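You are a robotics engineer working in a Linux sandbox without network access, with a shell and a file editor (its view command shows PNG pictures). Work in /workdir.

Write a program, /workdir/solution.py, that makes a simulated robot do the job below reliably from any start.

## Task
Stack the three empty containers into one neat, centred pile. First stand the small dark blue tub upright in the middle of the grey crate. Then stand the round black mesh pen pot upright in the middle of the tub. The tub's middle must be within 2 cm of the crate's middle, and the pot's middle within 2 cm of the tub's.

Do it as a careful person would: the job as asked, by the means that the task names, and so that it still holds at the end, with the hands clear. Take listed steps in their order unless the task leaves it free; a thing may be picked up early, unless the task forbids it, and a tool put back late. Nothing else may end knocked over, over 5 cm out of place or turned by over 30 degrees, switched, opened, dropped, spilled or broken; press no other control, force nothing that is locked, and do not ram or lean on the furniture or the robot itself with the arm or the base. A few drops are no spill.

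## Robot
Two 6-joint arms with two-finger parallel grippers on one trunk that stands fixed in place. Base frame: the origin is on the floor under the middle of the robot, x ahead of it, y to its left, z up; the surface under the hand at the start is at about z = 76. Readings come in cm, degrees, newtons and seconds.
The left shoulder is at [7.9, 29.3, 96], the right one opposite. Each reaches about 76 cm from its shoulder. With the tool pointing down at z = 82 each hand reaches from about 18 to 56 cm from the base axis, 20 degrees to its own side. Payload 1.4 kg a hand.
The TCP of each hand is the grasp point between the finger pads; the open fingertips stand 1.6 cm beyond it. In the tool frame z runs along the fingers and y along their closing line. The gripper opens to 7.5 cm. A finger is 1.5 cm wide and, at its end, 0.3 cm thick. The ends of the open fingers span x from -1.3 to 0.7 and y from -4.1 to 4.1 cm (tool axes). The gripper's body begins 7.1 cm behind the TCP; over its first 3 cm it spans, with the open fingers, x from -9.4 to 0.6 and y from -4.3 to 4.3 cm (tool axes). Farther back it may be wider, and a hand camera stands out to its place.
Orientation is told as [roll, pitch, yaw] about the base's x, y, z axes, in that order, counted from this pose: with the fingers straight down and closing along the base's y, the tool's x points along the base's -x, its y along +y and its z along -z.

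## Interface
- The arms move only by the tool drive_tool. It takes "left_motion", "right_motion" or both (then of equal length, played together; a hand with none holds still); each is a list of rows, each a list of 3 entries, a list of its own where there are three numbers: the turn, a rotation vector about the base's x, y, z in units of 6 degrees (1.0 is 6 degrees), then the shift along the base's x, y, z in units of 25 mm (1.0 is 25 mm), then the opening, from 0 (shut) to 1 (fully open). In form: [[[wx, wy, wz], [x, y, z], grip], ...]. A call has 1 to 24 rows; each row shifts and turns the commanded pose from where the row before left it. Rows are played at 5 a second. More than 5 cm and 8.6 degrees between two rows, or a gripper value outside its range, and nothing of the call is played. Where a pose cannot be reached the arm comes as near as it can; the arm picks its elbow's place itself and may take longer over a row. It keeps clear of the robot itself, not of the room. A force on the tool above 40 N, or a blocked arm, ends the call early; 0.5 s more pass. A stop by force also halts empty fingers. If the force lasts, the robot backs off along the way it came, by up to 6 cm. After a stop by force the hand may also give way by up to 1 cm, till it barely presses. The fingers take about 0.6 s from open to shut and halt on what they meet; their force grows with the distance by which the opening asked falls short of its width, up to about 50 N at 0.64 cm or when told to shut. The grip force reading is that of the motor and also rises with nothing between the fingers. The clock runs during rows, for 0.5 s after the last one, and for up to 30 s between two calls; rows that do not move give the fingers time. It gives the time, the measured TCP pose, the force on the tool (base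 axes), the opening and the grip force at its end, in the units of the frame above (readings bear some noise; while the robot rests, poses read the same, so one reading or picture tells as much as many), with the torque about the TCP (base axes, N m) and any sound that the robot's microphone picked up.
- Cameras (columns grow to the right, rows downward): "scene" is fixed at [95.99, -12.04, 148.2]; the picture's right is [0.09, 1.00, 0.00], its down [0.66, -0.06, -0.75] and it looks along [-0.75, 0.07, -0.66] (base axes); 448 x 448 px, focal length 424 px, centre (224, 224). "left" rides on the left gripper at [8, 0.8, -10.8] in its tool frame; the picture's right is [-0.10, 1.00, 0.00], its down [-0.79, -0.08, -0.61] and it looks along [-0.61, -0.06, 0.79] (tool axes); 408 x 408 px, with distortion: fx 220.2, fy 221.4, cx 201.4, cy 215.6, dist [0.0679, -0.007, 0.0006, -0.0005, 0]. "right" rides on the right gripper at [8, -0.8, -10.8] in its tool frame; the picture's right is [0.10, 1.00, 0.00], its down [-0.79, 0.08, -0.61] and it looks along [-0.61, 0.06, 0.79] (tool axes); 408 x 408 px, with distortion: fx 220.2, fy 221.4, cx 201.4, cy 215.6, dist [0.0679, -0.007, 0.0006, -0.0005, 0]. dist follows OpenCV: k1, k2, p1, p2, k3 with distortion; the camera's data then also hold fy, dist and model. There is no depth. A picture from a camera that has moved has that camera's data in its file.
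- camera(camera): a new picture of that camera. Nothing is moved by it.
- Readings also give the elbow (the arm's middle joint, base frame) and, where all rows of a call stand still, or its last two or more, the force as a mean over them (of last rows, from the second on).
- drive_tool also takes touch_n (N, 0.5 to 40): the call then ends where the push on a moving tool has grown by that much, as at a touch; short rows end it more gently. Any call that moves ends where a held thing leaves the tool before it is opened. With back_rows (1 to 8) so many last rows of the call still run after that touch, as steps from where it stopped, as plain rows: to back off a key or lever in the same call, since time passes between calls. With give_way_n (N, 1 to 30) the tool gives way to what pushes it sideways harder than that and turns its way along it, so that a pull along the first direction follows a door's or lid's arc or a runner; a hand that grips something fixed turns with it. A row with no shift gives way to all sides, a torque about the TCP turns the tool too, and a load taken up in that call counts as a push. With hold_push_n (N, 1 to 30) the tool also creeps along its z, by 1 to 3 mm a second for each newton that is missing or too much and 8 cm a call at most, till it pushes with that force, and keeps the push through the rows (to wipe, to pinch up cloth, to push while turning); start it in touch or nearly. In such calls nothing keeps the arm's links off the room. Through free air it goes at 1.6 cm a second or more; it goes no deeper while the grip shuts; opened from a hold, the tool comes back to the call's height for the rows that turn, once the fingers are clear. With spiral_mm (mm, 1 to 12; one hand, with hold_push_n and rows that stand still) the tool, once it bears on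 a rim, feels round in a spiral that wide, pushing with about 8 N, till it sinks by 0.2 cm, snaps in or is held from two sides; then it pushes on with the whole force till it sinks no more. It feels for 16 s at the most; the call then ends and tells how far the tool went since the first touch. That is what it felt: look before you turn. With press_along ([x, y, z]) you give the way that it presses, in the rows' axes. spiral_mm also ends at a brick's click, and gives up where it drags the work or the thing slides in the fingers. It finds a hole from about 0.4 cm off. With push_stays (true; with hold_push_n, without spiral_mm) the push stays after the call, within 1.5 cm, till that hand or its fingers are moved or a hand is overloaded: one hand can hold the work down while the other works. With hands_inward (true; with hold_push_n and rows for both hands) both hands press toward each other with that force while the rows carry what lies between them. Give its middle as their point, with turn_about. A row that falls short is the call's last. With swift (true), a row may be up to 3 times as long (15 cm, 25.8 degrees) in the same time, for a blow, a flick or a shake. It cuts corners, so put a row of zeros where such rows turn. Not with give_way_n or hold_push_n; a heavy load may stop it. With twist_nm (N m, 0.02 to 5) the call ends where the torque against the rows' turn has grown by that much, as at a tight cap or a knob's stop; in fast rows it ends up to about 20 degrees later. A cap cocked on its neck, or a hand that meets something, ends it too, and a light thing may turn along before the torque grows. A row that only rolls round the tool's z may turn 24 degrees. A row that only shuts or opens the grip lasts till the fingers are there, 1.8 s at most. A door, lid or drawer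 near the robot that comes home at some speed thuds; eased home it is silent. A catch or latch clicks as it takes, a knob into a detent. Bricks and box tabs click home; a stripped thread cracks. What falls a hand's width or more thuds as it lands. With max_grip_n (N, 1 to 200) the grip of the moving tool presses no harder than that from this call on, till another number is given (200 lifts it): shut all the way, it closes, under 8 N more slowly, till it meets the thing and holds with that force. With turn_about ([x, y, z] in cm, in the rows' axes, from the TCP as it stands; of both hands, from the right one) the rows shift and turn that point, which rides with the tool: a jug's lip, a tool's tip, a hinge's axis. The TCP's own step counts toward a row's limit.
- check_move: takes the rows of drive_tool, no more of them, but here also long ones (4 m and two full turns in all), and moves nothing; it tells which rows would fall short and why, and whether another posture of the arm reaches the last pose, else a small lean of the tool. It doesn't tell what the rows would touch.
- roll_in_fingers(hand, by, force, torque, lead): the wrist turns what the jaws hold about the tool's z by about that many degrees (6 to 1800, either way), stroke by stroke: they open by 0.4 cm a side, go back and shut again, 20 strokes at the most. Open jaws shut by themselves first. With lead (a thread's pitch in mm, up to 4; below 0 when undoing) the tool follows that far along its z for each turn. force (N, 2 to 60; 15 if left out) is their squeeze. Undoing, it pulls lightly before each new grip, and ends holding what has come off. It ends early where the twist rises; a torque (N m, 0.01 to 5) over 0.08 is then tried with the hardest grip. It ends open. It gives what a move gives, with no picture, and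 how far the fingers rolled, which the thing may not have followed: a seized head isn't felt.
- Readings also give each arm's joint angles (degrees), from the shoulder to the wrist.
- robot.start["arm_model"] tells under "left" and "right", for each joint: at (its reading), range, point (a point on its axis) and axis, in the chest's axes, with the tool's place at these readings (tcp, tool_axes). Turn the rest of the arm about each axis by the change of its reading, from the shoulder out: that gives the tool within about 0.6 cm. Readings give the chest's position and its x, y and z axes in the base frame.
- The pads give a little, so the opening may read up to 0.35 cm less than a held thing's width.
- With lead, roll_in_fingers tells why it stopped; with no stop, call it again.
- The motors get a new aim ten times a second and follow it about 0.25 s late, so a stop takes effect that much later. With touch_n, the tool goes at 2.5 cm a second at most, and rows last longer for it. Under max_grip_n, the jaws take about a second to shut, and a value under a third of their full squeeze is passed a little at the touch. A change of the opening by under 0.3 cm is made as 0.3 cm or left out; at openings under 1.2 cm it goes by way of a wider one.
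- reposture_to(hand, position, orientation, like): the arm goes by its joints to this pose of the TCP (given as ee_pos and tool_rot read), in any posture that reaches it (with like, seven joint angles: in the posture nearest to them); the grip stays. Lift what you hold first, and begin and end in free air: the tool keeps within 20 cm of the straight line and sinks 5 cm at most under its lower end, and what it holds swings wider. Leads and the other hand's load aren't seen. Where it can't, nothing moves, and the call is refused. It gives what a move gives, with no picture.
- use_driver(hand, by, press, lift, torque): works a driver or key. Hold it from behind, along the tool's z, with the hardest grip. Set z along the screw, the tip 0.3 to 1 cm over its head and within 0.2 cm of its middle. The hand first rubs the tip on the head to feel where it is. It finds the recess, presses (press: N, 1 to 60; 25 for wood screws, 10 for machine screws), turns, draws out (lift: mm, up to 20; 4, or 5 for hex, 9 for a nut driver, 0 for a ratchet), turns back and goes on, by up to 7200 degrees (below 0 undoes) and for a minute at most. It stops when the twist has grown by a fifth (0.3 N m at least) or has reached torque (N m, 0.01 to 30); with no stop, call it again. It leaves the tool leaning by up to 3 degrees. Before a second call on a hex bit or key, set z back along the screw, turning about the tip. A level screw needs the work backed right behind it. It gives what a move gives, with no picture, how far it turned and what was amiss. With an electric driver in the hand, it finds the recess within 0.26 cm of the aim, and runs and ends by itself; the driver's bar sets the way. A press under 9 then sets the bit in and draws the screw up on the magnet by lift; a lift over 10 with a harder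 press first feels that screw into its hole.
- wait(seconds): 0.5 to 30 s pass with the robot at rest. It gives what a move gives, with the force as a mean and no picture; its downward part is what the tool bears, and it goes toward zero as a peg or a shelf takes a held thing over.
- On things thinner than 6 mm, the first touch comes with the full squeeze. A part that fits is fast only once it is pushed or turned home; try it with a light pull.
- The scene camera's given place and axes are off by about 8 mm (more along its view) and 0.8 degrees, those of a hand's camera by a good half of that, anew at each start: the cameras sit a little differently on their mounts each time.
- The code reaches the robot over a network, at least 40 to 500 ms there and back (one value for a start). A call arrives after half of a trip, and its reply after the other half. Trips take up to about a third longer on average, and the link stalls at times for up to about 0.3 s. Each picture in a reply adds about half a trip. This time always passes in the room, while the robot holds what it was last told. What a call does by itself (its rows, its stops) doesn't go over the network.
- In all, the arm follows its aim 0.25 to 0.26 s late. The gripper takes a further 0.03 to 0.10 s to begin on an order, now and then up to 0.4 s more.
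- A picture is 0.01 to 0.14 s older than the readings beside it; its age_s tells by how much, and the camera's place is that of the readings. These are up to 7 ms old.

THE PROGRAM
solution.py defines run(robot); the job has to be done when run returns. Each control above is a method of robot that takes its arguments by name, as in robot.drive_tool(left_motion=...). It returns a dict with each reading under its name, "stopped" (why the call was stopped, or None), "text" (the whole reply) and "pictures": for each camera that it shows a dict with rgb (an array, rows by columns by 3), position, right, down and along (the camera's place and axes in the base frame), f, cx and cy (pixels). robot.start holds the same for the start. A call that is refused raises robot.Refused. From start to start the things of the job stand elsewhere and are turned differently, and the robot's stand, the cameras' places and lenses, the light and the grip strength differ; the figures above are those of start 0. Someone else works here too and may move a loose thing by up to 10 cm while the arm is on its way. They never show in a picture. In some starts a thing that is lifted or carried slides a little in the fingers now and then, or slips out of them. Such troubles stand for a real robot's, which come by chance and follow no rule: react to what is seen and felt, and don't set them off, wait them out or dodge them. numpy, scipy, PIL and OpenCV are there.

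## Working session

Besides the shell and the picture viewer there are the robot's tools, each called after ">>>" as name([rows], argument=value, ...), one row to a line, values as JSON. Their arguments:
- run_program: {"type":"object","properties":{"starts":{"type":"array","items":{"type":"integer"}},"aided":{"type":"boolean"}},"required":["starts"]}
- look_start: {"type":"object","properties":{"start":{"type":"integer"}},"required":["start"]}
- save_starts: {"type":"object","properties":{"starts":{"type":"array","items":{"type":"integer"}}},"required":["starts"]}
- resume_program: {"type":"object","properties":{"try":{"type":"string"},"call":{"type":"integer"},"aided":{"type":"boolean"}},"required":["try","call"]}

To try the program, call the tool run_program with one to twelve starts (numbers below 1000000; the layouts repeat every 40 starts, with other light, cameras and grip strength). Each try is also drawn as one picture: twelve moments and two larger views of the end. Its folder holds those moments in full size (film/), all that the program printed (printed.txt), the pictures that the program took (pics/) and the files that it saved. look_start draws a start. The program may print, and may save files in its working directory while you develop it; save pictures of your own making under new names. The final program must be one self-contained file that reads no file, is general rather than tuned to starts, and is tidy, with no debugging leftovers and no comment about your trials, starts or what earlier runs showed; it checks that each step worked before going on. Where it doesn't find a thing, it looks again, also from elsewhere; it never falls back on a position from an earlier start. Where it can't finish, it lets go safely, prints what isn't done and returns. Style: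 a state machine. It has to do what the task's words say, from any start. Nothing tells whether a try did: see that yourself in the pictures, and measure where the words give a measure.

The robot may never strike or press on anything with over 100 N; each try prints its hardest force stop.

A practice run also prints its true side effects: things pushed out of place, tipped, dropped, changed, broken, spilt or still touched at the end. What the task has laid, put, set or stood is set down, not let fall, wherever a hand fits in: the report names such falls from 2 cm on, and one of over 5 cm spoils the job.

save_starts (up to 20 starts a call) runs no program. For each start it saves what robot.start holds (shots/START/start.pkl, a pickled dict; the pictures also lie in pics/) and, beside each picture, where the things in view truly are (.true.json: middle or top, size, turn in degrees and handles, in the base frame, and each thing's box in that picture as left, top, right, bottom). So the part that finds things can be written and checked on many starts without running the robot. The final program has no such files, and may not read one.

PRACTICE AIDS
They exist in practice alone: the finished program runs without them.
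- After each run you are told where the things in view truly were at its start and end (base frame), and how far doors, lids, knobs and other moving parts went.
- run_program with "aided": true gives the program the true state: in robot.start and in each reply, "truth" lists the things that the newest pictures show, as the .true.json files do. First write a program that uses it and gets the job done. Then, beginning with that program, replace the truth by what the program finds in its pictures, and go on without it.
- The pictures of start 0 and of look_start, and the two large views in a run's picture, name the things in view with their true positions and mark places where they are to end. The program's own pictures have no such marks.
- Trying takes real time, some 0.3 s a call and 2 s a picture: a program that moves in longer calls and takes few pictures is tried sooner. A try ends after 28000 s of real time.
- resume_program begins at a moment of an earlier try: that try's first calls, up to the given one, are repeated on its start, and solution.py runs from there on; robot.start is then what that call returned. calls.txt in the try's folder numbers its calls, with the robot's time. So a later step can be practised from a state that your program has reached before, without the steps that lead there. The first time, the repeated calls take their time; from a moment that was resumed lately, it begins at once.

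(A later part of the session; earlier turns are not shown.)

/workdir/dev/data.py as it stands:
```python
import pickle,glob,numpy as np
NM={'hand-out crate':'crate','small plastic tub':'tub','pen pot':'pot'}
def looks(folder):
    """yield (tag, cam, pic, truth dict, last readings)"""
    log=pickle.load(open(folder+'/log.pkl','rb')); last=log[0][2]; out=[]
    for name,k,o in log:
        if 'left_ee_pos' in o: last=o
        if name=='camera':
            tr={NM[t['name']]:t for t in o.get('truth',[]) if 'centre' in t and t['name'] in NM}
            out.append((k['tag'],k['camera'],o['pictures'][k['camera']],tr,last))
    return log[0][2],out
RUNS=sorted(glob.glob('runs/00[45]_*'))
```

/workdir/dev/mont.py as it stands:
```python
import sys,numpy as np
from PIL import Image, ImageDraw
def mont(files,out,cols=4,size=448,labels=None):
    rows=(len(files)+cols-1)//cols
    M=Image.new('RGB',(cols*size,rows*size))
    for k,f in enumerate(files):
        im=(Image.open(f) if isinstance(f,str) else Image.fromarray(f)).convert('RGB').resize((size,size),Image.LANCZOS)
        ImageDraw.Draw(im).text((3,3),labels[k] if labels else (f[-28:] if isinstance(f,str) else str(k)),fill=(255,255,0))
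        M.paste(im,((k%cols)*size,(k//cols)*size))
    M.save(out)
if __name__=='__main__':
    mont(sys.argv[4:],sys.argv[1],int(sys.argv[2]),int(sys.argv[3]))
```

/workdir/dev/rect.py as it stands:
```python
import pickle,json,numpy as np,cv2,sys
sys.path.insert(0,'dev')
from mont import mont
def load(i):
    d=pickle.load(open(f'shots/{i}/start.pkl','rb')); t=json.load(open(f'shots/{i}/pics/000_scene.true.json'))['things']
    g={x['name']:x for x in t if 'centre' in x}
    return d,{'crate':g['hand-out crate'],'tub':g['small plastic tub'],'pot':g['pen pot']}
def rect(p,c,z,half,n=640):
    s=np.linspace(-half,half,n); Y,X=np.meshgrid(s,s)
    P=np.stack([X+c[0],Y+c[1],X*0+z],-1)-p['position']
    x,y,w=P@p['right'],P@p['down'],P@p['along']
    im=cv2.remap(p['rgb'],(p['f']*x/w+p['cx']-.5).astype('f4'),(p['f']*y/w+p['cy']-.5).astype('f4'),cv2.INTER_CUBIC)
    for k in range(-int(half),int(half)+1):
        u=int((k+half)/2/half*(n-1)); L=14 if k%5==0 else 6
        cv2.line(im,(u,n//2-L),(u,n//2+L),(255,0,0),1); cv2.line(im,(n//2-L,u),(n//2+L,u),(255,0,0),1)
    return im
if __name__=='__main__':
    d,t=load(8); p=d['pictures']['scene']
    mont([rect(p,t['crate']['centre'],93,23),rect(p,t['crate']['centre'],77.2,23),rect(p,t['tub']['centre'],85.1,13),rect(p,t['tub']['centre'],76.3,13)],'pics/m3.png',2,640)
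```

```bash
cd /workdir && cat src/e_*.py src/f_*.py
```

```text
# Ways in which a held thing may have moved in the fingers (slide, sag, swing), in units of their usual sizes.
HOLD_CHANGES = [(0, sag, swing) for sag in (-3, 3) for swing in (0, -1.5, 1.5)]
HOLD_CHANGES += [(3, 0, 0)] + [(1, 0, swing) for swing in (-2, 2, -4, 4, -6, 6)] + [(0, 0, 0)]


class World:
    """What is believed about the arms, the cameras and the containers, and the looking that keeps it true."""

    def __init__(self, robot):
        self.robot = robot
        self.arms = {side: Arm(robot, side) for side in SIDES}
        self.places = {}  # the poses in which the containers were last seen standing
        self.missing = set(STACK)  # those that are yet to be found, or found again
        self.held = None  # the arm, the container and its pose in the tool frame
        self.scene, self.scene_doubt = Picture("scene", robot.start["pictures"]["scene"]).told, 1.0
        self.pictures, self.fit = [], None  # those of the last look

    def calibrate(self, arm):
        """Finds how the hand's camera sits on its mount, from the open fingers in its first picture and a new one."""
        replies = self.robot.start, self.robot.camera(camera=arm.side)
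        pictures = [Picture(arm.side, reply["pictures"][arm.side]) for reply in replies]
        mount = np.linalg.inv(arm.reading(self.robot.start)) @ pictures[0].told
        fingers, freedoms = Fingers(FULL_OPENING), {"mount": Freedom([arm.side], mount, (0.3, 0.3, 0.5), 0.5)}
        fit = best_fit(pictures, [fingers], {arm.side: mount, fingers: np.eye(4)}, freedoms, {}, throws("mount", 8))
        arm.mount = fit.poses[arm.side]

    def camera_pose(self, camera):
        return self.scene if camera == "scene" else self.arms[camera].pose @ self.arms[camera].mount

    def picture(self, camera):
        """A new picture, with what the robot hides marked in it."""
        picture, pose = Picture(camera, self.robot.camera(camera=camera)["pictures"][camera]), self.camera_pose(camera)
        for side, arm in self.arms.items():
            if side == camera:
                hulls = Fingers(arm.opening).hulls + [np.array([(0.6, y, z, 0.2) for y in (-7, 7) for z in (-6.6, -9)])]
                parts = [placed(arm.pose, hull) for hull in hulls]
                picture.covered[int(0.8 * picture.size[1]):] = 1
            else:
                hand, links = placed(arm.pose, hand_balls(arm.opening) + (0, 0, 0, 0.7)), arm.link_balls(arm.pose)
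                elbow, wrist = links[7:9] + (0, 0, 0, 2), np.vstack([links[-1], hand[-8]])
                parts = [hand[:-6], hand[-6:], links[:8], elbow, links[8:], wrist]
            for part in parts:
                picture.cover(pose, part)
        return picture

    def floor_under(self, thing, point):
        """The height at which a container would stand at that point."""
        levels = [place[2, 3] + other.floor for other, place in self.places.items()
                  if other.half[0] > thing.half[0] and other.surrounds(place, point)]
        return max(levels, default=TABLE_Z)

    def solve(self, pictures, places, loose=(), start=None, shapes=None, tries=0):
        """Fits cameras and containers to the pictures. The loose containers may be well off the given places."""
        poses, freedoms = dict(places), {}
        for thing, place in places.items():
            size = 4 if thing in loose else 1
            shift, rotation = (0.25, 0.25, 0), (0, 0, 0.7 * (thing is not POT))
            if is_fallen(place):
                place, shift, rotation = frame(thing.middle(place), place[:3, :3]), (0.15, 0.25, 0.25), (2, 2, 0)
            freedoms[thing] = Freedom([thing], place, size * np.array(shift), size * np.array(rotation))
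        riders = {picture.camera: [picture.camera] for picture in pictures}
        poses.update({camera: self.camera_pose(camera) for camera in riders})
        if self.held:
            arm, thing, hold = self.held
            poses[thing] = arm.pose @ hold
            freedoms["hold"] = Freedom([thing], arm.pose, (0.6, 0.2, 0.6), (1.5, 6, 1.5))
            riders.setdefault(arm.side, []).append(thing)
        for name, bodies in riders.items():
            if name == "scene":
                shift = self.scene_doubt * np.array([0.6, 0.6, 1.2])
                freedoms[name] = Freedom(bodies, self.scene, shift, 0.6 * self.scene_doubt)
            else:
                arm = self.arms[name]
                doubt = min(0.35 + arm.travel / 25, 1)
                twist = 3 if arm.travel == np.inf else 2 * doubt
                poses[name + " tool"] = arm.pose
                freedoms[name] = Freedom(bodies + [name + " tool"], arm.pose, 0.6 * doubt, twist)
        shapes = shapes or [thing for thing in (CRATE, TUB, POT) if thing in poses]
        changes = [change for side in SIDES if side in freedoms for change in throws(side, tries)]
        if self.held and tries:
            changes += [{"hold": (0, 0, *change, 0)} for change in HOLD_CHANGES]
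        return best_fit(pictures, shapes, poses, freedoms, start or {}, changes)

    def candidates(self, pictures, cameras, thing):
        """Places where the thing may be: its last one, others near it and, if it is missing, anywhere, the pot also fallen."""
        found = [self.places[thing]] if thing in self.places else []
        areas = [(place[:3, 3], 14) for place in found]
        if thing in self.missing:
            areas.append((np.array([48, 0, TABLE_Z]), 65))
            areas += [(self.places[base][:3, 3] + (0, 0, base.floor), base.half[0])
                      for base in STACK[:STACK.index(thing)] if base in self.places]
        for picture, (centre, span) in itertools.product(pictures, areas):
            for place in likely_places(picture, cameras[picture.camera], thing, centre, span):
                supported = abs(self.floor_under(thing, place[:3, 3]) - centre[2]) < 0.1
                if supported and not any(thing.same_place(place, other) for other in found):
                    flipped = found and place[:3, 0] @ found[0][:3, 0] < 0
                    found.append(place @ turn("z", 180) if flipped else place)
        if thing is POT and thing in self.places and (thing in self.missing or is_fallen(found[0])):
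            ticks = np.arange(-1, 1, 0.025) * (32 if thing in self.missing else 16)
            spots = [POT.middle(found[0]) + (x, y, 0) for x, y in itertools.product(ticks, ticks)]
            found += fallen_places(pictures, cameras, np.array([(*spot[:2], self.floor_under(POT, spot)) for spot in spots]))
        return found

    def look(self, arms, seek=()):
        """Brings the beliefs up to date from new pictures of the scene camera and these arms' cameras.

        It searches afresh for the things in seek, and tells whether it found them all."""
        pictures = [self.picture(camera) for camera in ["scene"] + [arm.side for arm in arms]]
        places = {thing: place for thing, place in self.places.items() if thing not in {*seek, *self.missing}}
        fit = self.solve(pictures, places, tries=6)
        for thing in sorted(seek, key=STACK.index):
            starts = self.candidates(pictures, fit.poses, thing)
            trials = [self.solve(pictures, {**places, thing: place}, [thing], fit.amounts, [thing]) for place in starts]
            if thing in self.places:
                trials[0].score += 5
            trials = [trial for trial, place in zip(trials, starts) if is_fallen(trial.poses[thing]) == is_fallen(place)]
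            best = max(trials, key=lambda trial: trial.score, default=None)
            if best and best.shows(thing):
                places[thing] = self.places[thing] = foot_first(pictures, best.poses, best.poses[thing])
                fit = self.solve(pictures, places, seek, {**best.amounts, thing: np.zeros(6)}, tries=4)
        self.fit, self.pictures = fit, pictures
        self.places.update({thing: fit.poses[thing] for thing in places})
        self.scene, self.scene_doubt = fit.poses["scene"], 0.15
        for arm in arms:
            arm.believe(fit.poses[arm.side + " tool"])
        if self.held:
            arm, thing, _ = self.held
            self.held = arm, thing, np.linalg.inv(arm.pose) @ fit.poses[thing]
        self.missing = {*seek, *self.missing} - set(places)
        return not self.missing & set(seek)

    def obstacles(self, arm, leave_out=None, other_parked=False):
        """A function that tells how far points are from all that this arm must not touch."""
        other = next(candidate for candidate in self.arms.values() if candidate is not arm)
        pose = parking(other) if other_parked else other.pose
        balls = np.vstack([other.link_balls(pose)[9::3], placed(pose, np.array([(-2, 0, -5, 8), (0, 0, -14, 10)]))])
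        walls = [(thing, np.linalg.inv(place)) for thing, place in self.places.items() if thing is not leave_out]
        ground = TABLE_Z - 1.5 if self.held else TABLE_Z + CRATE.height * bool(self.missing)

        def distances(points):
            stand = np.maximum(points[..., 0] - 13, points[..., 2] - 93)
            room = np.minimum(points[..., 2] - ground, stand)
            for thing, back in walls:
                room = np.minimum(room, thing.distance(moved(back, points)))
            for ball in balls:
                room = np.minimum(room, np.linalg.norm(points - ball[:3], axis=-1) - ball[3])
            return room

        return distances

    def bare_table(self, thing, place):
        """Whether the last pictures show bare wood wherever they show the table under the thing at that place."""
        points = moved(place, np.vstack([thing.ring(0, inset)[0] for inset in (-1, 1)]))
        for picture in self.pictures:
            camera = self.fit.poses[picture.camera]
            pixels = picture.pixels(camera, points)
            shown = picture.shows(pixels)
            for other, other_place in self.places.items():
                back = np.linalg.inv(other_place)
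                shown &= ~other.hides(moved(back, camera[None, :3, 3])[0], moved(back, points))
            if shown.sum() >= 15:
                brightness, paleness, _ = picture.sample(pixels[None, shown], np.ones(1))[0].T
                if np.mean(paleness < -0.15 * brightness) > 0.8:
                    return True
        return False


# ------------------------------------------------------------------ the job

NEAT = 1.2  # a container farther off its base's middle is set again
GOOD_ENOUGH = 1.6  # the same once it has been set again twice, or is the base for the next
MOST_TROUBLES = 15
MOST_GRIPS = 14
SEARCH_POINTS = [(48, 12), (48, -12), (45, 45), (45, -45), (68, 25), (68, -25), (30, 65), (30, -65)]


class Stacking:
    """The state machine. Each state is a method that returns the next state, or None at the end."""

    def __init__(self, robot):
        self.world = World(robot)
        self.transfer = None  # the move in hand
        self.origin = None  # where the held thing was picked up
        self.homes = {}  # where each container last stood on the table
        self.settings = {TUB: 0, POT: 0}
        self.troubles = self.troubles_with_load = self.grips = self.plans = self.searches = 0

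    def run(self):
        state = self.survey
        while state:
            try:
                state = state()
            except Trouble as trouble:
                print(f"{state.__name__}: {trouble}")
                self.troubles += 1
                state = self.recover if self.troubles <= MOST_TROUBLES else self.give_up

    # ---- helpers

    def path_to(self, arm, goal):
        balls = hand_balls(arm.opening)
        if self.world.held and self.world.held[0] is arm:
            _, thing, hold = self.world.held
            below = thing.balls[thing.balls[:, 2] == 0] - (0, 0, SLIDE_ROOM, 0)
            balls = np.vstack([balls, placed(hold, thing.balls), placed(hold, below)])
        return plan_path(arm, goal, balls, self.world.obstacles(arm))

    def go(self, arm, goal):
        if not arm.is_at(goal, 2):
            arm.follow(self.path_to(arm, goal))

    def park(self, but=None):
        for arm in self.world.arms.values():
            if arm is not but:
                self.go(arm, parking(arm))

    def look_down_at(self, point, arm, seek):
        self.park(but=arm)
        self.go(arm, lookout(arm, point))
        arm.set_opening(FULL_OPENING)
        self.world.look([arm], seek)

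    def look_at_load(self, seek=()):
        arm, thing, _ = self.world.held
        self.world.look([arm], seek)
        if not (arm.pinches_wall() and self.world.fit.shows(thing)):
            raise Trouble(f"the {thing.name} is not in the fingers")
        if self.transfer.base and not self.world.fit.shows(CRATE):
            raise Trouble("the crate is not where it was")

    def offset(self, thing):
        """How far the thing's middle is from the middle of its base; infinite if it does not stand in it."""
        base, places = STACK[STACK.index(thing) - 1], self.world.places
        if not {thing, base} <= set(places) - self.world.missing:
            return np.inf
        x, y, z = places[thing][:3, 3] - places[base][:3, 3]
        return np.hypot(x, y) if abs(z - base.floor) < 0.1 else np.inf

    def next_thing(self):
        for thing in (TUB, POT):
            settled = self.settings[thing] > 2 or (thing is TUB and self.transfer and self.transfer.thing is POT)
            if self.offset(thing) > (GOOD_ENOUGH if settled else NEAT):
                return thing
        return None

    def plan_stacking(self, thing):
        """The transfer onto its base or, where that leaves only poor grips, first to a spot that gives a good one."""
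        world, base = self.world, STACK[STACK.index(thing) - 1]
        yaws = dict.fromkeys(range(0, 360, 15), 0) if thing is POT else {0: 0, 90: 0.4, 180: 0, 270: 0.4}
        spots = [(standing(0, 0, base.floor, yaw), cost) for yaw, cost in yaws.items()]
        best, place = plan_transfer(world, thing, base, spots), world.places[thing]
        if best.merit < 1.7 and place[2, 3] < TABLE_Z + 0.1 and self.grips < MOST_GRIPS // 2:
            to_beat = best.merit + 0.5
            for spot, cost in table_spots(world, thing, place):
                first = plan_transfer(world, thing, None, [(spot, 0)])
                world.places[thing] = spot
                merit = min(first.merit + 0.5, plan_transfer(world, thing, base, spots).merit) - cost
                world.places[thing] = place
                if merit > to_beat:
                    best, to_beat = first, merit
        return best

    def resting_pose(self):
        return self.world.places.get(self.transfer.base, np.eye(4)) @ self.transfer.spot

    def hover_pose(self, height):
        """The release pose, raised until the held thing's lowest point is that high above its floor."""
        arm, thing, hold = self.world.held
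        rest = self.resting_pose()
        pose = release_pose(arm, thing, hold, rest, self.world.obstacles(arm))
        return raised(pose, height + rest[2, 3] - moved(pose @ hold, thing.balls[:, :3])[:, 2].min())

    def rise_clear(self, arm, thing):
        """Draws the open fingers straight up until they are above the thing's rim."""
        rim = self.world.places[thing][2, 3] + thing.height
        above = raised(arm.pose, max(rim + 4.8 - arm.pose[2, 3], 0))
        for _ in range(3):
            if arm.pose[2, 3] < above[2, 3] - 1:
                arm.nudge(above)

    def let_go(self, floor):
        """Opens the fingers and takes the thing to stand on that floor, right under where it was held."""
        arm, thing, hold = self.world.held
        place = arm.pose @ hold
        self.world.held, self.world.places[thing] = None, standing(*place[:2, 3], floor, yaw_of(place))
        arm.set_opening(LET_GO)
        self.rise_clear(arm, thing)

    def unload(self):
        """Lowers what is still held straight down until it meets something, and lets go. It must then be found again."""
        arm, thing, hold = self.world.held
        place = arm.pose @ hold
        floor = self.world.floor_under(thing, place[:3, 3])
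        if arm.pinches_wall():
            with contextlib.suppress(Trouble):
                arm.nudge(raised(arm.pose, floor - place[2, 3] - 0.5), step=0.5, touch_n=15)
        self.world.missing.add(thing)
        self.let_go(floor)

    def free_hand(self):
        """Gets the working hand off and away from the thing."""
        arm, thing = self.transfer.arm, self.transfer.thing
        if self.world.held:
            self.unload()
        if arm.grip == 0:
            arm.set_opening(LET_GO)
        with contextlib.suppress(Trouble):
            self.rise_clear(arm, thing)

    # ---- states

    def survey(self):
        """Raises both hands out of the way, learns how their cameras sit and finds the containers."""
        self.park()
        for arm in self.world.arms.values():
            arm.set_opening(FULL_OPENING)
            self.world.calibrate(arm)
        self.world.look(self.world.arms.values(), STACK)
        return self.decide

    def search(self):
        """Looks for the missing containers from another place."""
        if self.searches == len(SEARCH_POINTS):
            return self.give_up
        point = np.array(SEARCH_POINTS[self.searches])
        self.searches += 1
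        self.look_down_at(point, self.world.arms["left" if point[1] > 0 else "right"], self.world.missing)
        return self.decide

    def decide(self):
        """Picks the next thing to move, the place for it, the arm and the grip."""
        world, places = self.world, self.world.places
        if world.missing:
            return self.search
        self.plans += 1
        self.homes.update({thing: place for thing, place in places.items() if place[2, 3] < TABLE_Z + 0.1})
        thing = self.next_thing()
        if thing is None:
            return self.finish
        if self.grips >= MOST_GRIPS or self.plans > 3 * MOST_GRIPS:
            return self.give_up
        if thing is TUB and places[POT][2, 3] > TABLE_Z + 0.1:
            transfer = plan_transfer(world, POT, None, table_spots(world, POT, self.homes[POT]) if POT in self.homes else [])
        else:
            transfer = self.plan_stacking(thing)
        if transfer is None or transfer.margin < 0.3:
            raise Trouble("no grip is within reach for the next move")
        self.transfer = transfer
        return self.approach

    def approach(self):
        """Brings the open fingers over the wall, and starts over if the thing is no longer where it was."""
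        world, arm, thing, grip = self.world, self.transfer.arm, self.transfer.thing, self.transfer.grip
        planned = world.places[thing]
        self.park(but=arm)
        arm.set_opening(STRADDLE)
        self.go(arm, planned @ before_rim(thing, grip, 5.3))
        for _ in range(4):
            before = world.places[thing]
            if not (world.look([arm], [thing]) and thing.same_place(planned, world.places[thing], 1.5)):
                return self.decide
            above = world.places[thing] @ before_rim(thing, grip, 3.5)
            if thing.same_place(before, world.places[thing], 0.6) and arm.is_at(above, 0.7):
                return self.grasp
            arm.settle(above)
        raise Trouble(f"the hand does not come to rest over the {thing.name}")

    def grasp(self):
        """Goes down astride the wall and pinches it."""
        world, arm, thing, grip = self.world, self.transfer.arm, self.transfer.thing, self.transfer.grip
        self.grips += 1
        planned = world.places[thing]
        arm.nudge(planned @ grip, touch_n=min(15 + 3 * self.troubles, 30))
        if not (world.look([arm], [thing]) and thing.same_place(planned, world.places[thing])):
            raise Trouble(f"the {thing.name} is not between the fingers")
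        arm.settle(world.places[thing] @ grip, 0.35)
        arm.set_opening(0)
        if not arm.pinches_wall():
            raise Trouble(f"the fingers missed the {thing.name}")
        world.held = arm, thing, np.linalg.inv(grip)
        self.origin = world.places.pop(thing)
        self.troubles_with_load = self.searches = 0
        return self.lift

    def lift(self):
        """Lifts the thing a little and sees how it sits in the fingers; after a trouble, also where the others are."""
        self.transfer.arm.nudge(raised(self.transfer.arm.pose, 3.5))
        self.look_at_load(STACK[:STACK.index(self.transfer.thing)] if self.troubles_with_load else ())
        if self.world.missing or self.troubles_with_load > 2 or (self.transfer.base is TUB and self.offset(TUB) > GOOD_ENOUGH):
            self.transfer = self.transfer._replace(base=None, spot=self.origin)
        return self.carry

    def carry(self):
        """Carries the thing to just above the rim that it goes down into, looks, and goes on to near the floor."""
        world, base = self.world, self.transfer.base
        arm, thing, hold = world.held
        path = self.path_to(arm, self.hover_pose(3))
        if base:
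            planned = world.places[base]
            lowest = moved(path @ hold, thing.balls[:, :3])[..., 2].min(-1)
            high = np.nonzero(lowest > planned[2, 3] + base.height + 2.5)[0]
            if len(high):
                arm.follow(path[:high[-1] + 1], step=3)
                self.look_at_load([base])
                if world.missing or not base.same_place(planned, world.places[base]):
                    raise Trouble(f"the {base.name} is not where it was")
                path = self.path_to(arm, self.hover_pose(3))
        arm.follow(path, step=2)
        self.look_at_load()
        return self.align

    def align(self):
        """Centres the thing just above its floor, by what the cameras show."""
        arm = self.transfer.arm
        for _ in range(3):
            arm.settle(self.hover_pose(1.3), 0.25)
            self.look_at_load()
            if arm.is_at(self.hover_pose(1.3), 0.5):
                return self.set_down
        if not arm.is_at(self.hover_pose(1.3), 1.5):
            raise Trouble("the hand does not come to rest over the place")
        return self.set_down

    def set_down(self):
        """Lowers the thing onto its floor, pressing no more than the joints' lag calls for, and lets go."""
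        arm, thing, hold = self.world.held
        rest = self.resting_pose()
        level = (rest @ np.linalg.inv(hold))[2, 3]
        allowed = arm.pose[2, 3] - level + 1.0
        while arm.pose[2, 3] > level + 0.1 and allowed > 0.1:
            drop = min(arm.pose[2, 3] - level + 0.1, allowed)
            arm.nudge(raised(arm.pose, -drop), step=0.5)
            allowed -= drop
        self.settings[thing] += self.transfer.base is not None
        self.let_go(rest[2, 3])
        return self.inspect

    def inspect(self):
        """Looks from above at where the thing has come to stand."""
        arm, thing = self.transfer.arm, self.transfer.thing
        if self.transfer.base:
            self.look_down_at(self.world.places[CRATE][:3, 3], arm, STACK[:STACK.index(thing) + 1])
        else:
            self.world.look([arm], [thing])
        return self.decide

    def finish(self):
        """Takes the hands away and checks the pile once more."""
        self.park()
        self.world.look(self.world.arms.values(), STACK)
        if self.next_thing():
            return self.decide
        print(f"Done: the tub is {self.offset(TUB):.1f} cm off the crate's middle, "
              f"the pot {self.offset(POT):.1f} cm off the tub's.")
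        return None

    def recover(self):
        """Goes on with what is still held; else draws back and looks where things are."""
        if self.transfer is None:
            return self.survey
        arm, thing = self.transfer.arm, self.transfer.thing
        self.troubles_with_load += 1
        if self.world.held and arm.pinches_wall() and self.troubles_with_load <= 4:
            return self.lift
        self.free_hand()
        self.look_down_at(self.world.places[thing][:3, 3], arm, STACK[:STACK.index(thing) + 1])
        return self.decide

    def give_up(self):
        """Lets go safely, takes the hands away and tells what is left undone."""
        if self.transfer:
            with contextlib.suppress(Trouble):
                self.free_hand()
        with contextlib.suppress(Trouble):
            self.park()
            self.world.look([], STACK)
        for base, thing in zip(STACK, STACK[1:]):
            if self.offset(thing) > GOOD_ENOUGH:
                print(f"Not done: the {thing.name} is not seen standing in the middle of the {base.name}.")
        return None


def run(robot):
    Stacking(robot).run()
```

```bash
cd /workdir && ls runs | tail -60 | tr '\n' ' '; echo; ls runs/025_start1042 runs/025_start1042/* | head -40; cat dev/e19.py dev/e18.py dev/t_drop.py dev/t_debug.py dev/t_body.py; ls -la /tmp/f1.png
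```

```text
019_start233 019_start234 019_start235 020_start1000 020_start1001 020_start1002 020_start1003 020_start1004 020_start1005 020_start1006 020_start1007 020_start1008 020_start1009 020_start1010 020_start1011 021_start1012 021_start1013 021_start1014 021_start1015 021_start1016 021_start1017 021_start1018 021_start1019 021_start1020 021_start1021 021_start1022 021_start1023 022_start1008 022_start1015 022_start1017 022_start1019 023_start1024 023_start1025 023_start1026 023_start1027 023_start1028 023_start1029 023_start1030 023_start1031 023_start1032 023_start1033 023_start1034 023_start1035 024_start1028 024_start1032 025_start1036 025_start1037 025_start1038 025_start1039 025_start1040 025_start1041 025_start1042 025_start1043 025_start1044 025_start1045 025_start1046 025_start1047 027_start1042 028_start1042 029_start1042 
runs/025_start1042/calls.txt
runs/025_start1042/film.png
runs/025_start1042/printed.txt
runs/025_start1042/solution.py

runs/025_start1042:
calls.txt
film
film.png
pics
printed.txt
solution.py

runs/025_start1042/film:
00_0s.png
01_51s.png
02_76s.png
03_97s.png
04_120s.png
05_155s.png
06_191s.png
07_229s.png
08_287s.png
09_324s.png
10_359s.png
11_383s.png

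runs/025_start1042/pics:
000_left.json
000_left.png
000_right.json
000_right.png
000_scene.json
000_scene.png
004_left.json
004_left.png
005_right.json
005_right.png
006_scene.json
006_scene.png
from lib import *
class Cam:
    class Refused(Exception): pass
    def __init__(s,st): s.start=st; s.d={}
    def camera(s,camera): return s.d[camera]
ims=[];lab=[]
for RUN in sys.argv[2:]:
    log=pickle.load(open(f'runs/{RUN}/log.pkl','rb')); R=Cam(log[0][2]); w=World(R); truth={}; n=0; i=0; surveyed=False; last=None
    while i+1<len(log):
        i+=1; name,k,o=log[i]
        if name=='drive_tool': w.arms['left' if 'left_motion' in k else 'right'].note(o); continue
        if name!='camera': continue
        R.d[k['camera']]=o
        if k['camera']!='scene':
            w.calibrate(w.arms[k['camera']]) if not surveyed else None; continue
        arms=[]
        while i+1<len(log) and log[i+1][0]=='camera' and log[i+1][1]['camera']!='scene':
            i+=1; R.d[log[i][1]['camera']]=log[i][2]; arms.append(w.arms[log[i][1]['camera']])
        for c in ['scene']+[a.side for a in arms]: truth.update({t['name']:t for t in R.d[c].get('truth',[]) if 'centre' in t})
        if not surveyed: w.look(arms,STACK); surveyed=True; off=w.places[CRATE][:3,3]-tpose(CRATE,truth['hand-out crate'])[:3,3]; continue
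        t=truth.get('pen pot')
        if k['tag'] in('recover','search') and t and t['tilt']>10 and n<4 and arms:
            n+=1; w.places[TUB]=frame(off)@tpose(TUB,truth['small plastic tub'])
            w.places[POT]=standing(*(np.array(t['centre'][:2])+np.random.default_rng(n).normal(size=2)*7),76,0); w.missing={POT}
            t0=time.time(); ok=w.look(arms,STACK); p=w.places[POT]
            print(RUN,k['tag'],ok,'err',POT.middle(p)-off-t['centre'],f"tilt {tilt_of(p):.0f}/{t['tilt']} bearing {np.degrees(np.arctan2(p[1,2],p[0,2])):.0f}/yaw {t['yaw']}",' '.join(f'{c.camera[0]}{v.mean():.2f}/{len(v)}' for (c,s),v in w.fit.support.items() if s is POT),f'{time.time()-t0:.0f}s',flush=True)
            if n==1:
                for pic in w.pictures[:2]: ims.append(draw(R.d[pic.camera]['pictures'][pic.camera]['rgb'],pic,w.fit)); lab.append(RUN)
mont(ims,sys.argv[1],len(ims)//2 if len(ims)>6 else len(ims),380,lab)
from lib import *
class Fake:
    def __init__(s,st): s.start=st
st=pickle.load(open('shots/0/start.pkl','rb')); rng=np.random.default_rng(int(sys.argv[1])); mode=sys.argv[2]
def lying(x,y,z,yaw): return standing(x,y,z+4.05,yaw)@turn('y',90)@frame((0,0,-4.9))
ok=0;N=int(sys.argv[3])
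for n in range(N):
    x,y=rng.choice([42,42,47,47,47,52,52,57]),rng.choice([-7,-7,-7,-2,-2,3,3,8,-12])
    J=Stacking(Fake(st)); w=J.world; w.missing=set()
    for a in w.arms.values(): a.read=parking(a)
    home=standing(x-9,y-30,76,0); w.places={CRATE:standing(x,y,76,90),TUB:standing(x,y,77.2,90)}; w.bare_table=lambda *a:True
    while True:
        yaw=rng.uniform(-180,180)
        if mode=='table': p=lying(x-9+rng.normal()*9,y-30+rng.normal()*7,76,yaw); pts=moved(p,POT.balls[:,:3]); good=CRATE.beside_wall(moved(np.linalg.inv(w.places[CRATE]),pts)).min()>.5 and pts[:,0].min()>18
        else: p=lying(x+rng.uniform(-2,2),y+rng.uniform(-6,6),77.5,yaw); pts=moved(p,POT.balls[:,:3]); good=TUB.beside_wall(moved(np.linalg.inv(w.places[TUB]),pts)).max()<-.1
        if good: break
    w.places[POT]=p; t0=time.time(); t=plan_transfer(w,POT,None,table_spots(w,POT,home,range(0,360,30))); c=moved(p,np.array([[0,0,4.9]]))[0]
    ok+=t.margin>=.3
    print(f'{x} {y:3d} pot {c[0]:.0f} {c[1]:.0f} yaw {yaw:4.0f} {t.arm.side[0]} margin {t.margin:.1f} tilt {180-tilt_of(t.grip):.0f} depth {9.8-t.grip[2,3]:.1f} pick',tool_coords(p@t.grip)[2:].round().astype(int),'drop',tool_coords(t.spot@t.grip)[3:].round().astype(int),f'{time.time()-t0:.0f}s',flush=True)
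print(ok,'of',N)


# ---- development harness: lets the load fall once, at a random point of its way
DROP_THINGS = (TUB, POT)
STOP_AFTER = False
class _End(BaseException): pass
_run2 = run
def run(robot):
    rng = np.random.default_rng(int(abs(robot.start['left_ee_pos'][0] * 100 + robot.start['right_ee_pos'][1] * 10000)))
    victim = DROP_THINGS[rng.integers(len(DROP_THINGS))]; left = [rng.uniform(10, 20) if rng.random() < .35 else rng.uniform(44, 62)]; job = []
    init, play, recover = Stacking.__init__, Arm.play, Stacking.recover
    def init2(s, r): init(s, r); job.append(s)
    def play2(arm, rows, **k):
        w = job[0].world
        if w.held and w.held[1] is victim and job[0].transfer.base and left[0] > 0:
            for i, row in enumerate(rows):
                left[0] -= 2.5 * np.linalg.norm(row[1])
                if left[0] <= 0:
                    play(arm, rows[:i] + [[r[0], r[1], 0.2] for r in rows[i:i + 2]])
                    print('DROP', victim.name, _r(arm.read[:3, 3]))
                    play(arm, [[[0, 0, 0], [0, 0, 0], .2]] * 2); arm.opening = 0; arm.command = arm.read
                    raise Trouble('the held thing left the tool (harness)')
        return play(arm, rows, **k)
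    def recover2(s):
        nxt = recover(s)
        if STOP_AFTER:
            t = s.world.robot.truth.get(victim); print('AFTER', t and {k: t[k] for k in t if k in ('centre', 'tilt', 'yaw')}, [m.name for m in s.world.missing]); return None
        return nxt
    recover2.__name__ = 'recover'
    Stacking.__init__, Arm.play, Stacking.recover = init2, play2, recover2
    try: _run2(robot)
    finally: Stacking.__init__, Arm.play, Stacking.recover = init, play, recover


# ---- development harness: logs what the program above does
import pickle, time, builtins, traceback
_OUT = None
def print(*a):
    builtins.print(*a, file=_OUT, flush=True)
    if not str(a[0]).startswith(' '): builtins.print(*a)
_NM = {'hand-out crate': CRATE, 'small plastic tub': TUB, 'pen pot': POT}
def tilt_of(pose): return np.degrees(np.arccos(np.clip(pose[..., 2, 2], -1, 1)))
def _r(v): return np.round(v, 1).tolist()
class _Rec:
    def __init__(s, r): s.r = r; s.start = r.start; s.log = [('start', {}, r.start)]; s.Refused = r.Refused; s.truth = {}; s.tag = ''; s.t = 0
    def __getattr__(s, n):
        def f(**k):
            o = getattr(s.r, n)(**k); s.log.append((n, dict(k, tag=s.tag), o)); s.t = o.get('t', s.t)
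            if n == 'camera': s.truth.update({_NM[t['name']]: t for t in o.get('truth', []) if 'centre' in t and t['name'] in _NM})
            if n == 'drive_tool':
                sd = 'left' if 'left_motion' in k else 'right'
                print(f"    #{len(s.log)-1} {sd[0]} n{len(k[sd+'_motion'])} {_r(o[sd+'_ee_pos'])} {_r(o[sd+'_tool_rot'])} F{_r(o[sd+'_contact_force'])} w{o[sd+'_width']} t{o['t']}", o['stopped'] or '', *[f'{q}: {o[q]}' for q in o if 'reach' in q or 'sound' in q])
            return o
        return f
def _draw(rgb, pic, fit):
    im = cv2.resize((255*(rgb/255.)**.6).astype('u1'), None, fx=1.5, fy=1.5, interpolation=cv2.INTER_CUBIC)
    for (p, sh), rows in fit.rows.items():
        if p is pic and len(rows):
            for a, b in zip(pic.pixels(fit.poses[pic.camera], moved(fit.poses[sh], rows[:, :3])), fit.support[pic, sh]):
                cv2.circle(im, tuple(np.clip((a+.5)*6-2, -9999, 9999).astype(int).tolist()), 5, (0, 255, 0) if b > .5 else (255, 255, 0) if b > .25 else (255, 0, 0), -1, cv2.LINE_AA, 2)
    return im[..., ::-1]
_run = run
def run(robot):
    global _OUT, plan_path
    _OUT = open('dbg.txt', 'w'); R = _Rec(robot); n = [0]; T0 = time.process_time()
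    look = World.look
    def look2(w, arms, seek=()):
        arms = list(arms); cams = ['scene'] + [a.side for a in arms]
        R.truth = {}; t0 = time.process_time(); ok = look(w, arms, seek); missed = w.missing; f = w.fit; n[0] += 1
        e = {t: f.poses[t][:3, 3] + f.poses[t][:3, 2] * t.height / 2 for t in STACK if t in f.poses}
        s = ' '.join(f"{t.name[0]}{_r(v)}" + (f"e{_r(v-R.truth[t]['centre'])}" if t in R.truth else '') + (f"tilt{tilt_of(f.poses[t]):.0f}/{R.truth.get(t,{}).get('tilt')}" if w.held and w.held[1] is t else '') for t, v in e.items())
        a = w.arms.get(cams[-1], w.arms['left'])
        print(f"  look{n[0]} {[t.name[0] for t in seek]} miss{[t.name[0] for t in missed]} {s} h{_r(a.shift)}{_r(Rotation.from_matrix(a.twist).as_rotvec(degrees=True))}",
              ' '.join(f'{p.camera[0]}{sh.name[0]}{v.mean():.2f}/{len(v)}' for (p, sh), v in f.support.items()), f'{time.process_time()-t0:.1f}s',
              f'hold{_r(np.concatenate(gap_between(np.eye(4), w.held[2] @ J[0].transfer.grip)))}' if w.held else '')
        for p, (_, _, o) in zip(w.pictures, R.log[-len(cams):]): cv2.imwrite(f'look{n[0]:02d}_{R.tag}_{p.camera}.jpg', _draw(o['pictures'][p.camera]['rgb'], p, f))
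        return ok
    World.look = look2
    pp = plan_path
    def pp2(*a):
        t0 = time.process_time(); p = pp(*a); q = np.vstack([[a[0].pose], p]); m = clearances(q, a[2], a[3]).min(-1); sp = a[0].spare_reach(q); print(f'   path n{len(p)} margin {m[1:].min():.2f} start {m[0]:.1f} mid {m[len(m)//4:-len(m)//4].min():.1f} spare {sp[0]:.1f} {sp[1:].min():.1f} top {q[:,2,3].max():.0f} to {_r(tool_coords(a[1]))} {time.process_time()-t0:.1f}s'); return p
    plan_path = pp2
    J = [None]; saved = {}
    for name in [k for k, v in vars(Stacking).items() if k in 'survey search decide approach grasp lift carry align set_down inspect finish recover give_up'.split()]:
        def wrap(fn, name=name):
            def g(self):
                J[0] = self; R.tag = name; print(f' == {name} t{R.t} cpu{time.process_time()-T0:.0f}'); nxt = fn(self)
                if name == 'decide' and nxt == self.approach:
                    t = self.transfer; print(f"   plan {t.arm.side} {t.thing.name}->{t.base and t.base.name} merit {t.merit:.2f} margin {t.margin:.2f} grip{_r(t.grip[:3,3])} {_r(tool_coords(self.world.places[t.thing] @ t.grip))} {_r(tool_coords(self.resting_pose() @ t.grip))}")
                return nxt
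            g.__name__ = name; return g
        saved[name] = getattr(Stacking, name); setattr(Stacking, name, wrap(saved[name]))
    try: _run(R)
    except Exception: print(traceback.format_exc()); raise
    finally:
        pickle.dump(R.log, open('log.pkl', 'wb')); World.look = look; plan_path = pp
        for k, v in saved.items(): setattr(Stacking, k, v)


# ---- development experiment: pinch the lying pot's body from above
import pickle
MODE = 'turn'
def run(robot):
    class R:
        Refused = robot.Refused; start = pickle.load(open('/workdir/shots/1042/start.pkl', 'rb'))
        def __getattr__(s, n): return getattr(robot, n)
    w = World(R()); r = robot.wait(seconds=0.5)
    for a in w.arms.values(): a.note(r); a.command = a.read; w.calibrate(a)
    arm = w.arms['right']; w.look(w.arms.values(), [CRATE, TUB])
    def tell(tag):
        o = robot.camera(camera='right'); robot.camera(camera='scene'); r = robot.wait(seconds=0.5)
        t = [x for x in o['truth'] if x['name'] == 'pen pot']
        print(tag, tool_coords(arm.pose).round(1).tolist(), r['right_width'], r['right_gripper_force'], r['right_contact_force'], t and {k: t[0].get(k) for k in ('centre', 'tilt', 'yaw')})
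    tell('start')
    c = np.array([58.3, -36.7, 80.0]); yaw = -20
    def at(p, yaw, lean, back=0): return tool_pose([*p, 0, -lean, yaw]) @ frame((0, 0, -back))
    lean = 20
    grip = at(c + (0, 0, 2.6), yaw, lean)
    arm.follow([raised(grip, 12), raised(grip, 5)]); w.look([arm]); arm.settle(raised(grip, 4)); tell('above')
    arm.nudge(raised(grip, 1.2), step=0.5); tell('down')
    def press(poses):
        rows = []; last = poses[0]
        for p in poses[1:]:
            sh, ro = gap_between(last, p); n = int(max(1, np.linalg.norm(sh) / 0.8, np.linalg.norm(ro) / 4)); last = p
            rows += [[(ro / n / 6).tolist(), (sh / n / 2.5).tolist(), 1.0]] * n
        for i in range(0, len(rows), 24):
            o = robot.drive_tool(right_motion=rows[i:i + 24], hold_push_n=4, press_along=[0, 0, -1]); arm.note(o); print(o['text'][:160].replace('\n', ' | '))
    press([grip] * 8); tell('pressed')
    g2 = at((45, -36, 82.6), yaw, 5); press([grip, g2]); tell('dragged')
    press([g2, at((45, -36, 82.6), -90, 0)]); tell('turned')
    arm.command = arm.read; arm.nudge(raised(arm.pose, 8)); tell('up')
-rw-r--r-- 1 agent agent 1826461 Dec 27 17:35 /tmp/f1.png
```

View /tmp/f1.png

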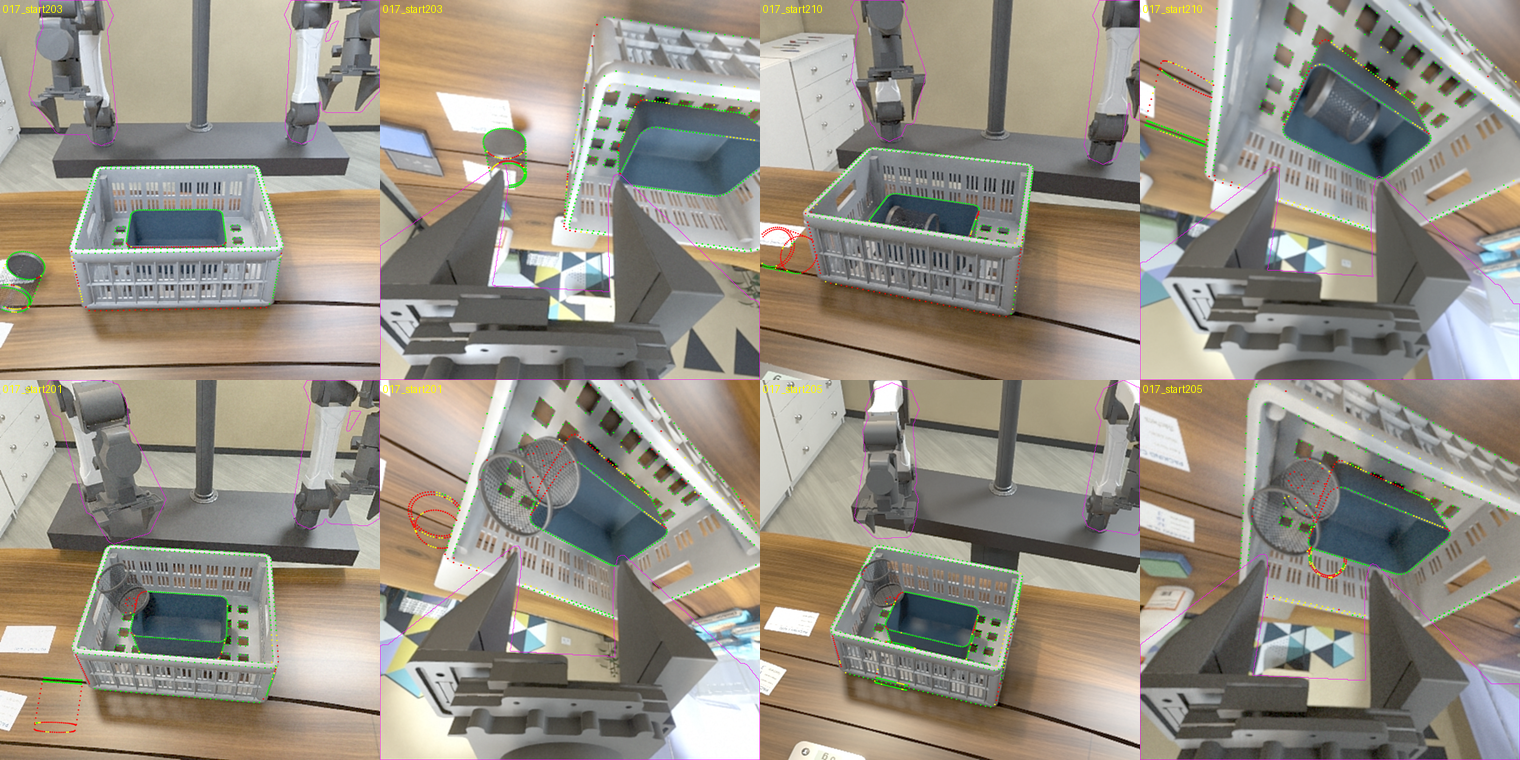

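```bash
cd /workdir && cat dev/lib.py; grep -l "DROP pot" runs/*/printed.txt | while read f; do echo "$f: $(grep -h -E 'DROP|AFTER' $f | tr '\n' ' ')"; done; echo; grep -H -E "left the tool|not in the fingers" runs/02[0-5]*/printed.txt | cut -c1-200
```

```text
import sys,os,time,pickle,glob; sys.path.insert(0,'dev')
exec(''.join(open(f).read() for f in sorted(glob.glob('src/*.py'))))
from mont import mont
from rect import load
from data import looks,RUNS
np.set_printoptions(precision=2,suppress=True,floatmode='fixed',linewidth=200)
cv2.setNumThreads(1)
def tilt_of(pose): return np.degrees(np.arccos(np.clip(pose[..., 2, 2], -1, 1)))
TH={'crate':CRATE,'tub':TUB,'pot':POT}
def tpose(th,t): return standing(*t['centre'][:2],t['centre'][2]-th.height/2,t['yaw'])
IDS=[i for i in range(200) if os.path.exists(f'shots/{i}/start.pkl')]
def draw(rgb,pic,fit,k=2,gamma=.6):
    im=cv2.resize((255*(rgb/255.)**gamma).astype('u1'),None,fx=k,fy=k,interpolation=cv2.INTER_CUBIC)
    cs,_=cv2.findContours(cv2.resize(pic.covered,None,fx=k,fy=k),cv2.RETR_LIST,cv2.CHAIN_APPROX_SIMPLE); cv2.drawContours(im,cs,-1,(255,0,255),1)
    for (p,sh),rows in fit.rows.items():
        if p is not pic or not len(rows): continue
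        uv=pic.pixels(fit.poses[pic.camera],moved(fit.poses[sh],rows[:,:3]))
        for a,b in zip(uv,fit.support[pic,sh]): cv2.circle(im,tuple((np.clip((a+.5)*k*4-2,-9999,9999)).astype(int).tolist()),int(2.5*k),(0,255,0) if b>.5 else (255,255,0) if b>.25 else (255,0,0),-1,cv2.LINE_AA,2)
    return im
def sup(fit): return ' '.join(f'{c.camera[0]}:{getattr(s,"name","f")[0]} {v.mean():.2f}/{len(v)}' for (c,s),v in fit.support.items())
runs/017_start200/printed.txt: DROP pot [38.5, -7.2, 84.8] AFTER {'centre': [41.9, -7.3, 83.6], 'yaw': -88.0, 'tilt': 2} [] 
runs/017_start201/printed.txt: DROP pot [41.2, -14.4, 102.5] AFTER {'centre': [38.8, -15.6, 90.5], 'yaw': -105.0, 'tilt': 24} ['pot'] 
runs/017_start202/printed.txt: DROP pot [52.9, -6.5, 97.8] AFTER {'centre': [52.9, -1.6, 82.4], 'yaw': -52.0, 'tilt': 0} [] 
runs/017_start203/printed.txt: DROP pot [42.8, -33.0, 107.0] AFTER {'centre': [56.8, -40.8, 80.0], 'yaw': -92.0, 'tilt': 90} ['pot'] 
runs/017_start205/printed.txt: DROP pot [49.8, -21.9, 104.8] AFTER {'centre': [47.4, -21.2, 90.4], 'yaw': -83.0, 'tilt': 16} ['pot'] 
runs/017_start206/printed.txt: DROP pot [48.6, -7.5, 98.1] AFTER {'centre': [47.1, -1.5, 82.4], 'yaw': -75.0, 'tilt': 0} [] 
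runs/017_start207/printed.txt: DROP pot [30.5, -33.6, 96.5] AFTER {'centre': [37.9, -37.1, 80.9], 'yaw': -102.0, 'tilt': 0} [] 
runs/017_start208/printed.txt: DROP pot [48.6, -28.5, 105.9] AFTER {'centre': [46.4, -37.2, 80.9], 'yaw': -79.0, 'tilt': 0} [] 
runs/017_start209/printed.txt: DROP pot [50.4, -10.3, 106.1] AFTER {'centre': [43.0, -6.0, 82.1], 'yaw': -112.0, 'tilt': 0} ['pot'] 
runs/017_start210/printed.txt: DROP pot [42.4, -17.7, 102.0] AFTER {'centre': [41.6, -11.4, 81.5], 'yaw': -6.0, 'tilt': 90} ['pot'] 
runs/017_start211/printed.txt: DROP pot [39.4, -24.7, 92.2] AFTER {'centre': [38.2, -23.0, 80.9], 'yaw': -89.0, 'tilt': 0} [] 
runs/019_start224/printed.txt: DROP pot [51.4, -37.8, 102.1] 
runs/019_start226/printed.txt: DROP pot [42.1, -27.9, 99.3] 
runs/019_start227/printed.txt: DROP pot [48.9, -0.8, 88.0] 
runs/019_start232/printed.txt: DROP pot [40.7, -39.1, 98.5] 
runs/019_start233/printed.txt: DROP pot [53.1, -12.3, 97.8] 
runs/019_start235/printed.txt: DROP pot [37.7, -6.2, 93.2] 

runs/020_start1006/printed.txt:carry: the left arm stopped in row 11 (left hand): the held thing left the tool; the commanded pose is now the measured one
runs/020_start1009/printed.txt:carry: the left arm stopped in row 8 (left hand): the held thing left the tool; the commanded pose is now the measured one
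runs/021_start1015/printed.txt:carry: the pot is not in the fingers
runs/021_start1017/printed.txt:carry: the pot is not in the fingers
runs/021_start1021/printed.txt:carry: the left arm stopped in row 9 (left hand): the held thing left the tool; the commanded pose is now the measured one
runs/023_start1028/printed.txt:lift: the pot is not in the fingers
runs/023_start1028/printed.txt:lift: the pot is not in the fingers
runs/023_start1029/printed.txt:carry: the right arm stopped in row 8 (right hand): the held thing left the tool; the commanded pose is now the measured one
runs/025_start1042/printed.txt:carry: the right arm stopped in row 8 (right hand): the held thing left the tool; the commanded pose is now the measured one
runs/025_start1046/printed.txt:carry: the left arm stopped in row 15 (left hand): the held thing left the tool; the commanded pose is now the measured one
```

```bash
cd /workdir && for r in 020_start1006 020_start1009 021_start1021 023_start1029 025_start1042 025_start1046; do echo "== $r"; grep -n -i -B3 "left the tool\|stopped" runs/$r/calls.txt | cut -c1-220 | head -12; done; head -20 runs/025_start1042/calls.txt | cut -c1-200
```

```text
== 020_start1006
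== 020_start1009
== 021_start1021
== 023_start1029
== 025_start1042
== 025_start1046
1 2.8 s drive_tool
2 5.8 s drive_tool
3 6.0 s camera
4 6.9 s camera
5 7.9 s camera
6 8.4 s camera
7 8.9 s camera
8 40.8 s drive_tool
9 44.0 s drive_tool
10 44.3 s camera
11 44.8 s camera
12 50.2 s drive_tool
13 51.2 s drive_tool
14 51.4 s camera
15 52.0 s camera
16 59.0 s drive_tool
17 59.2 s camera
18 59.7 s camera
19 64.3 s drive_tool
20 65.3 s drive_tool
```

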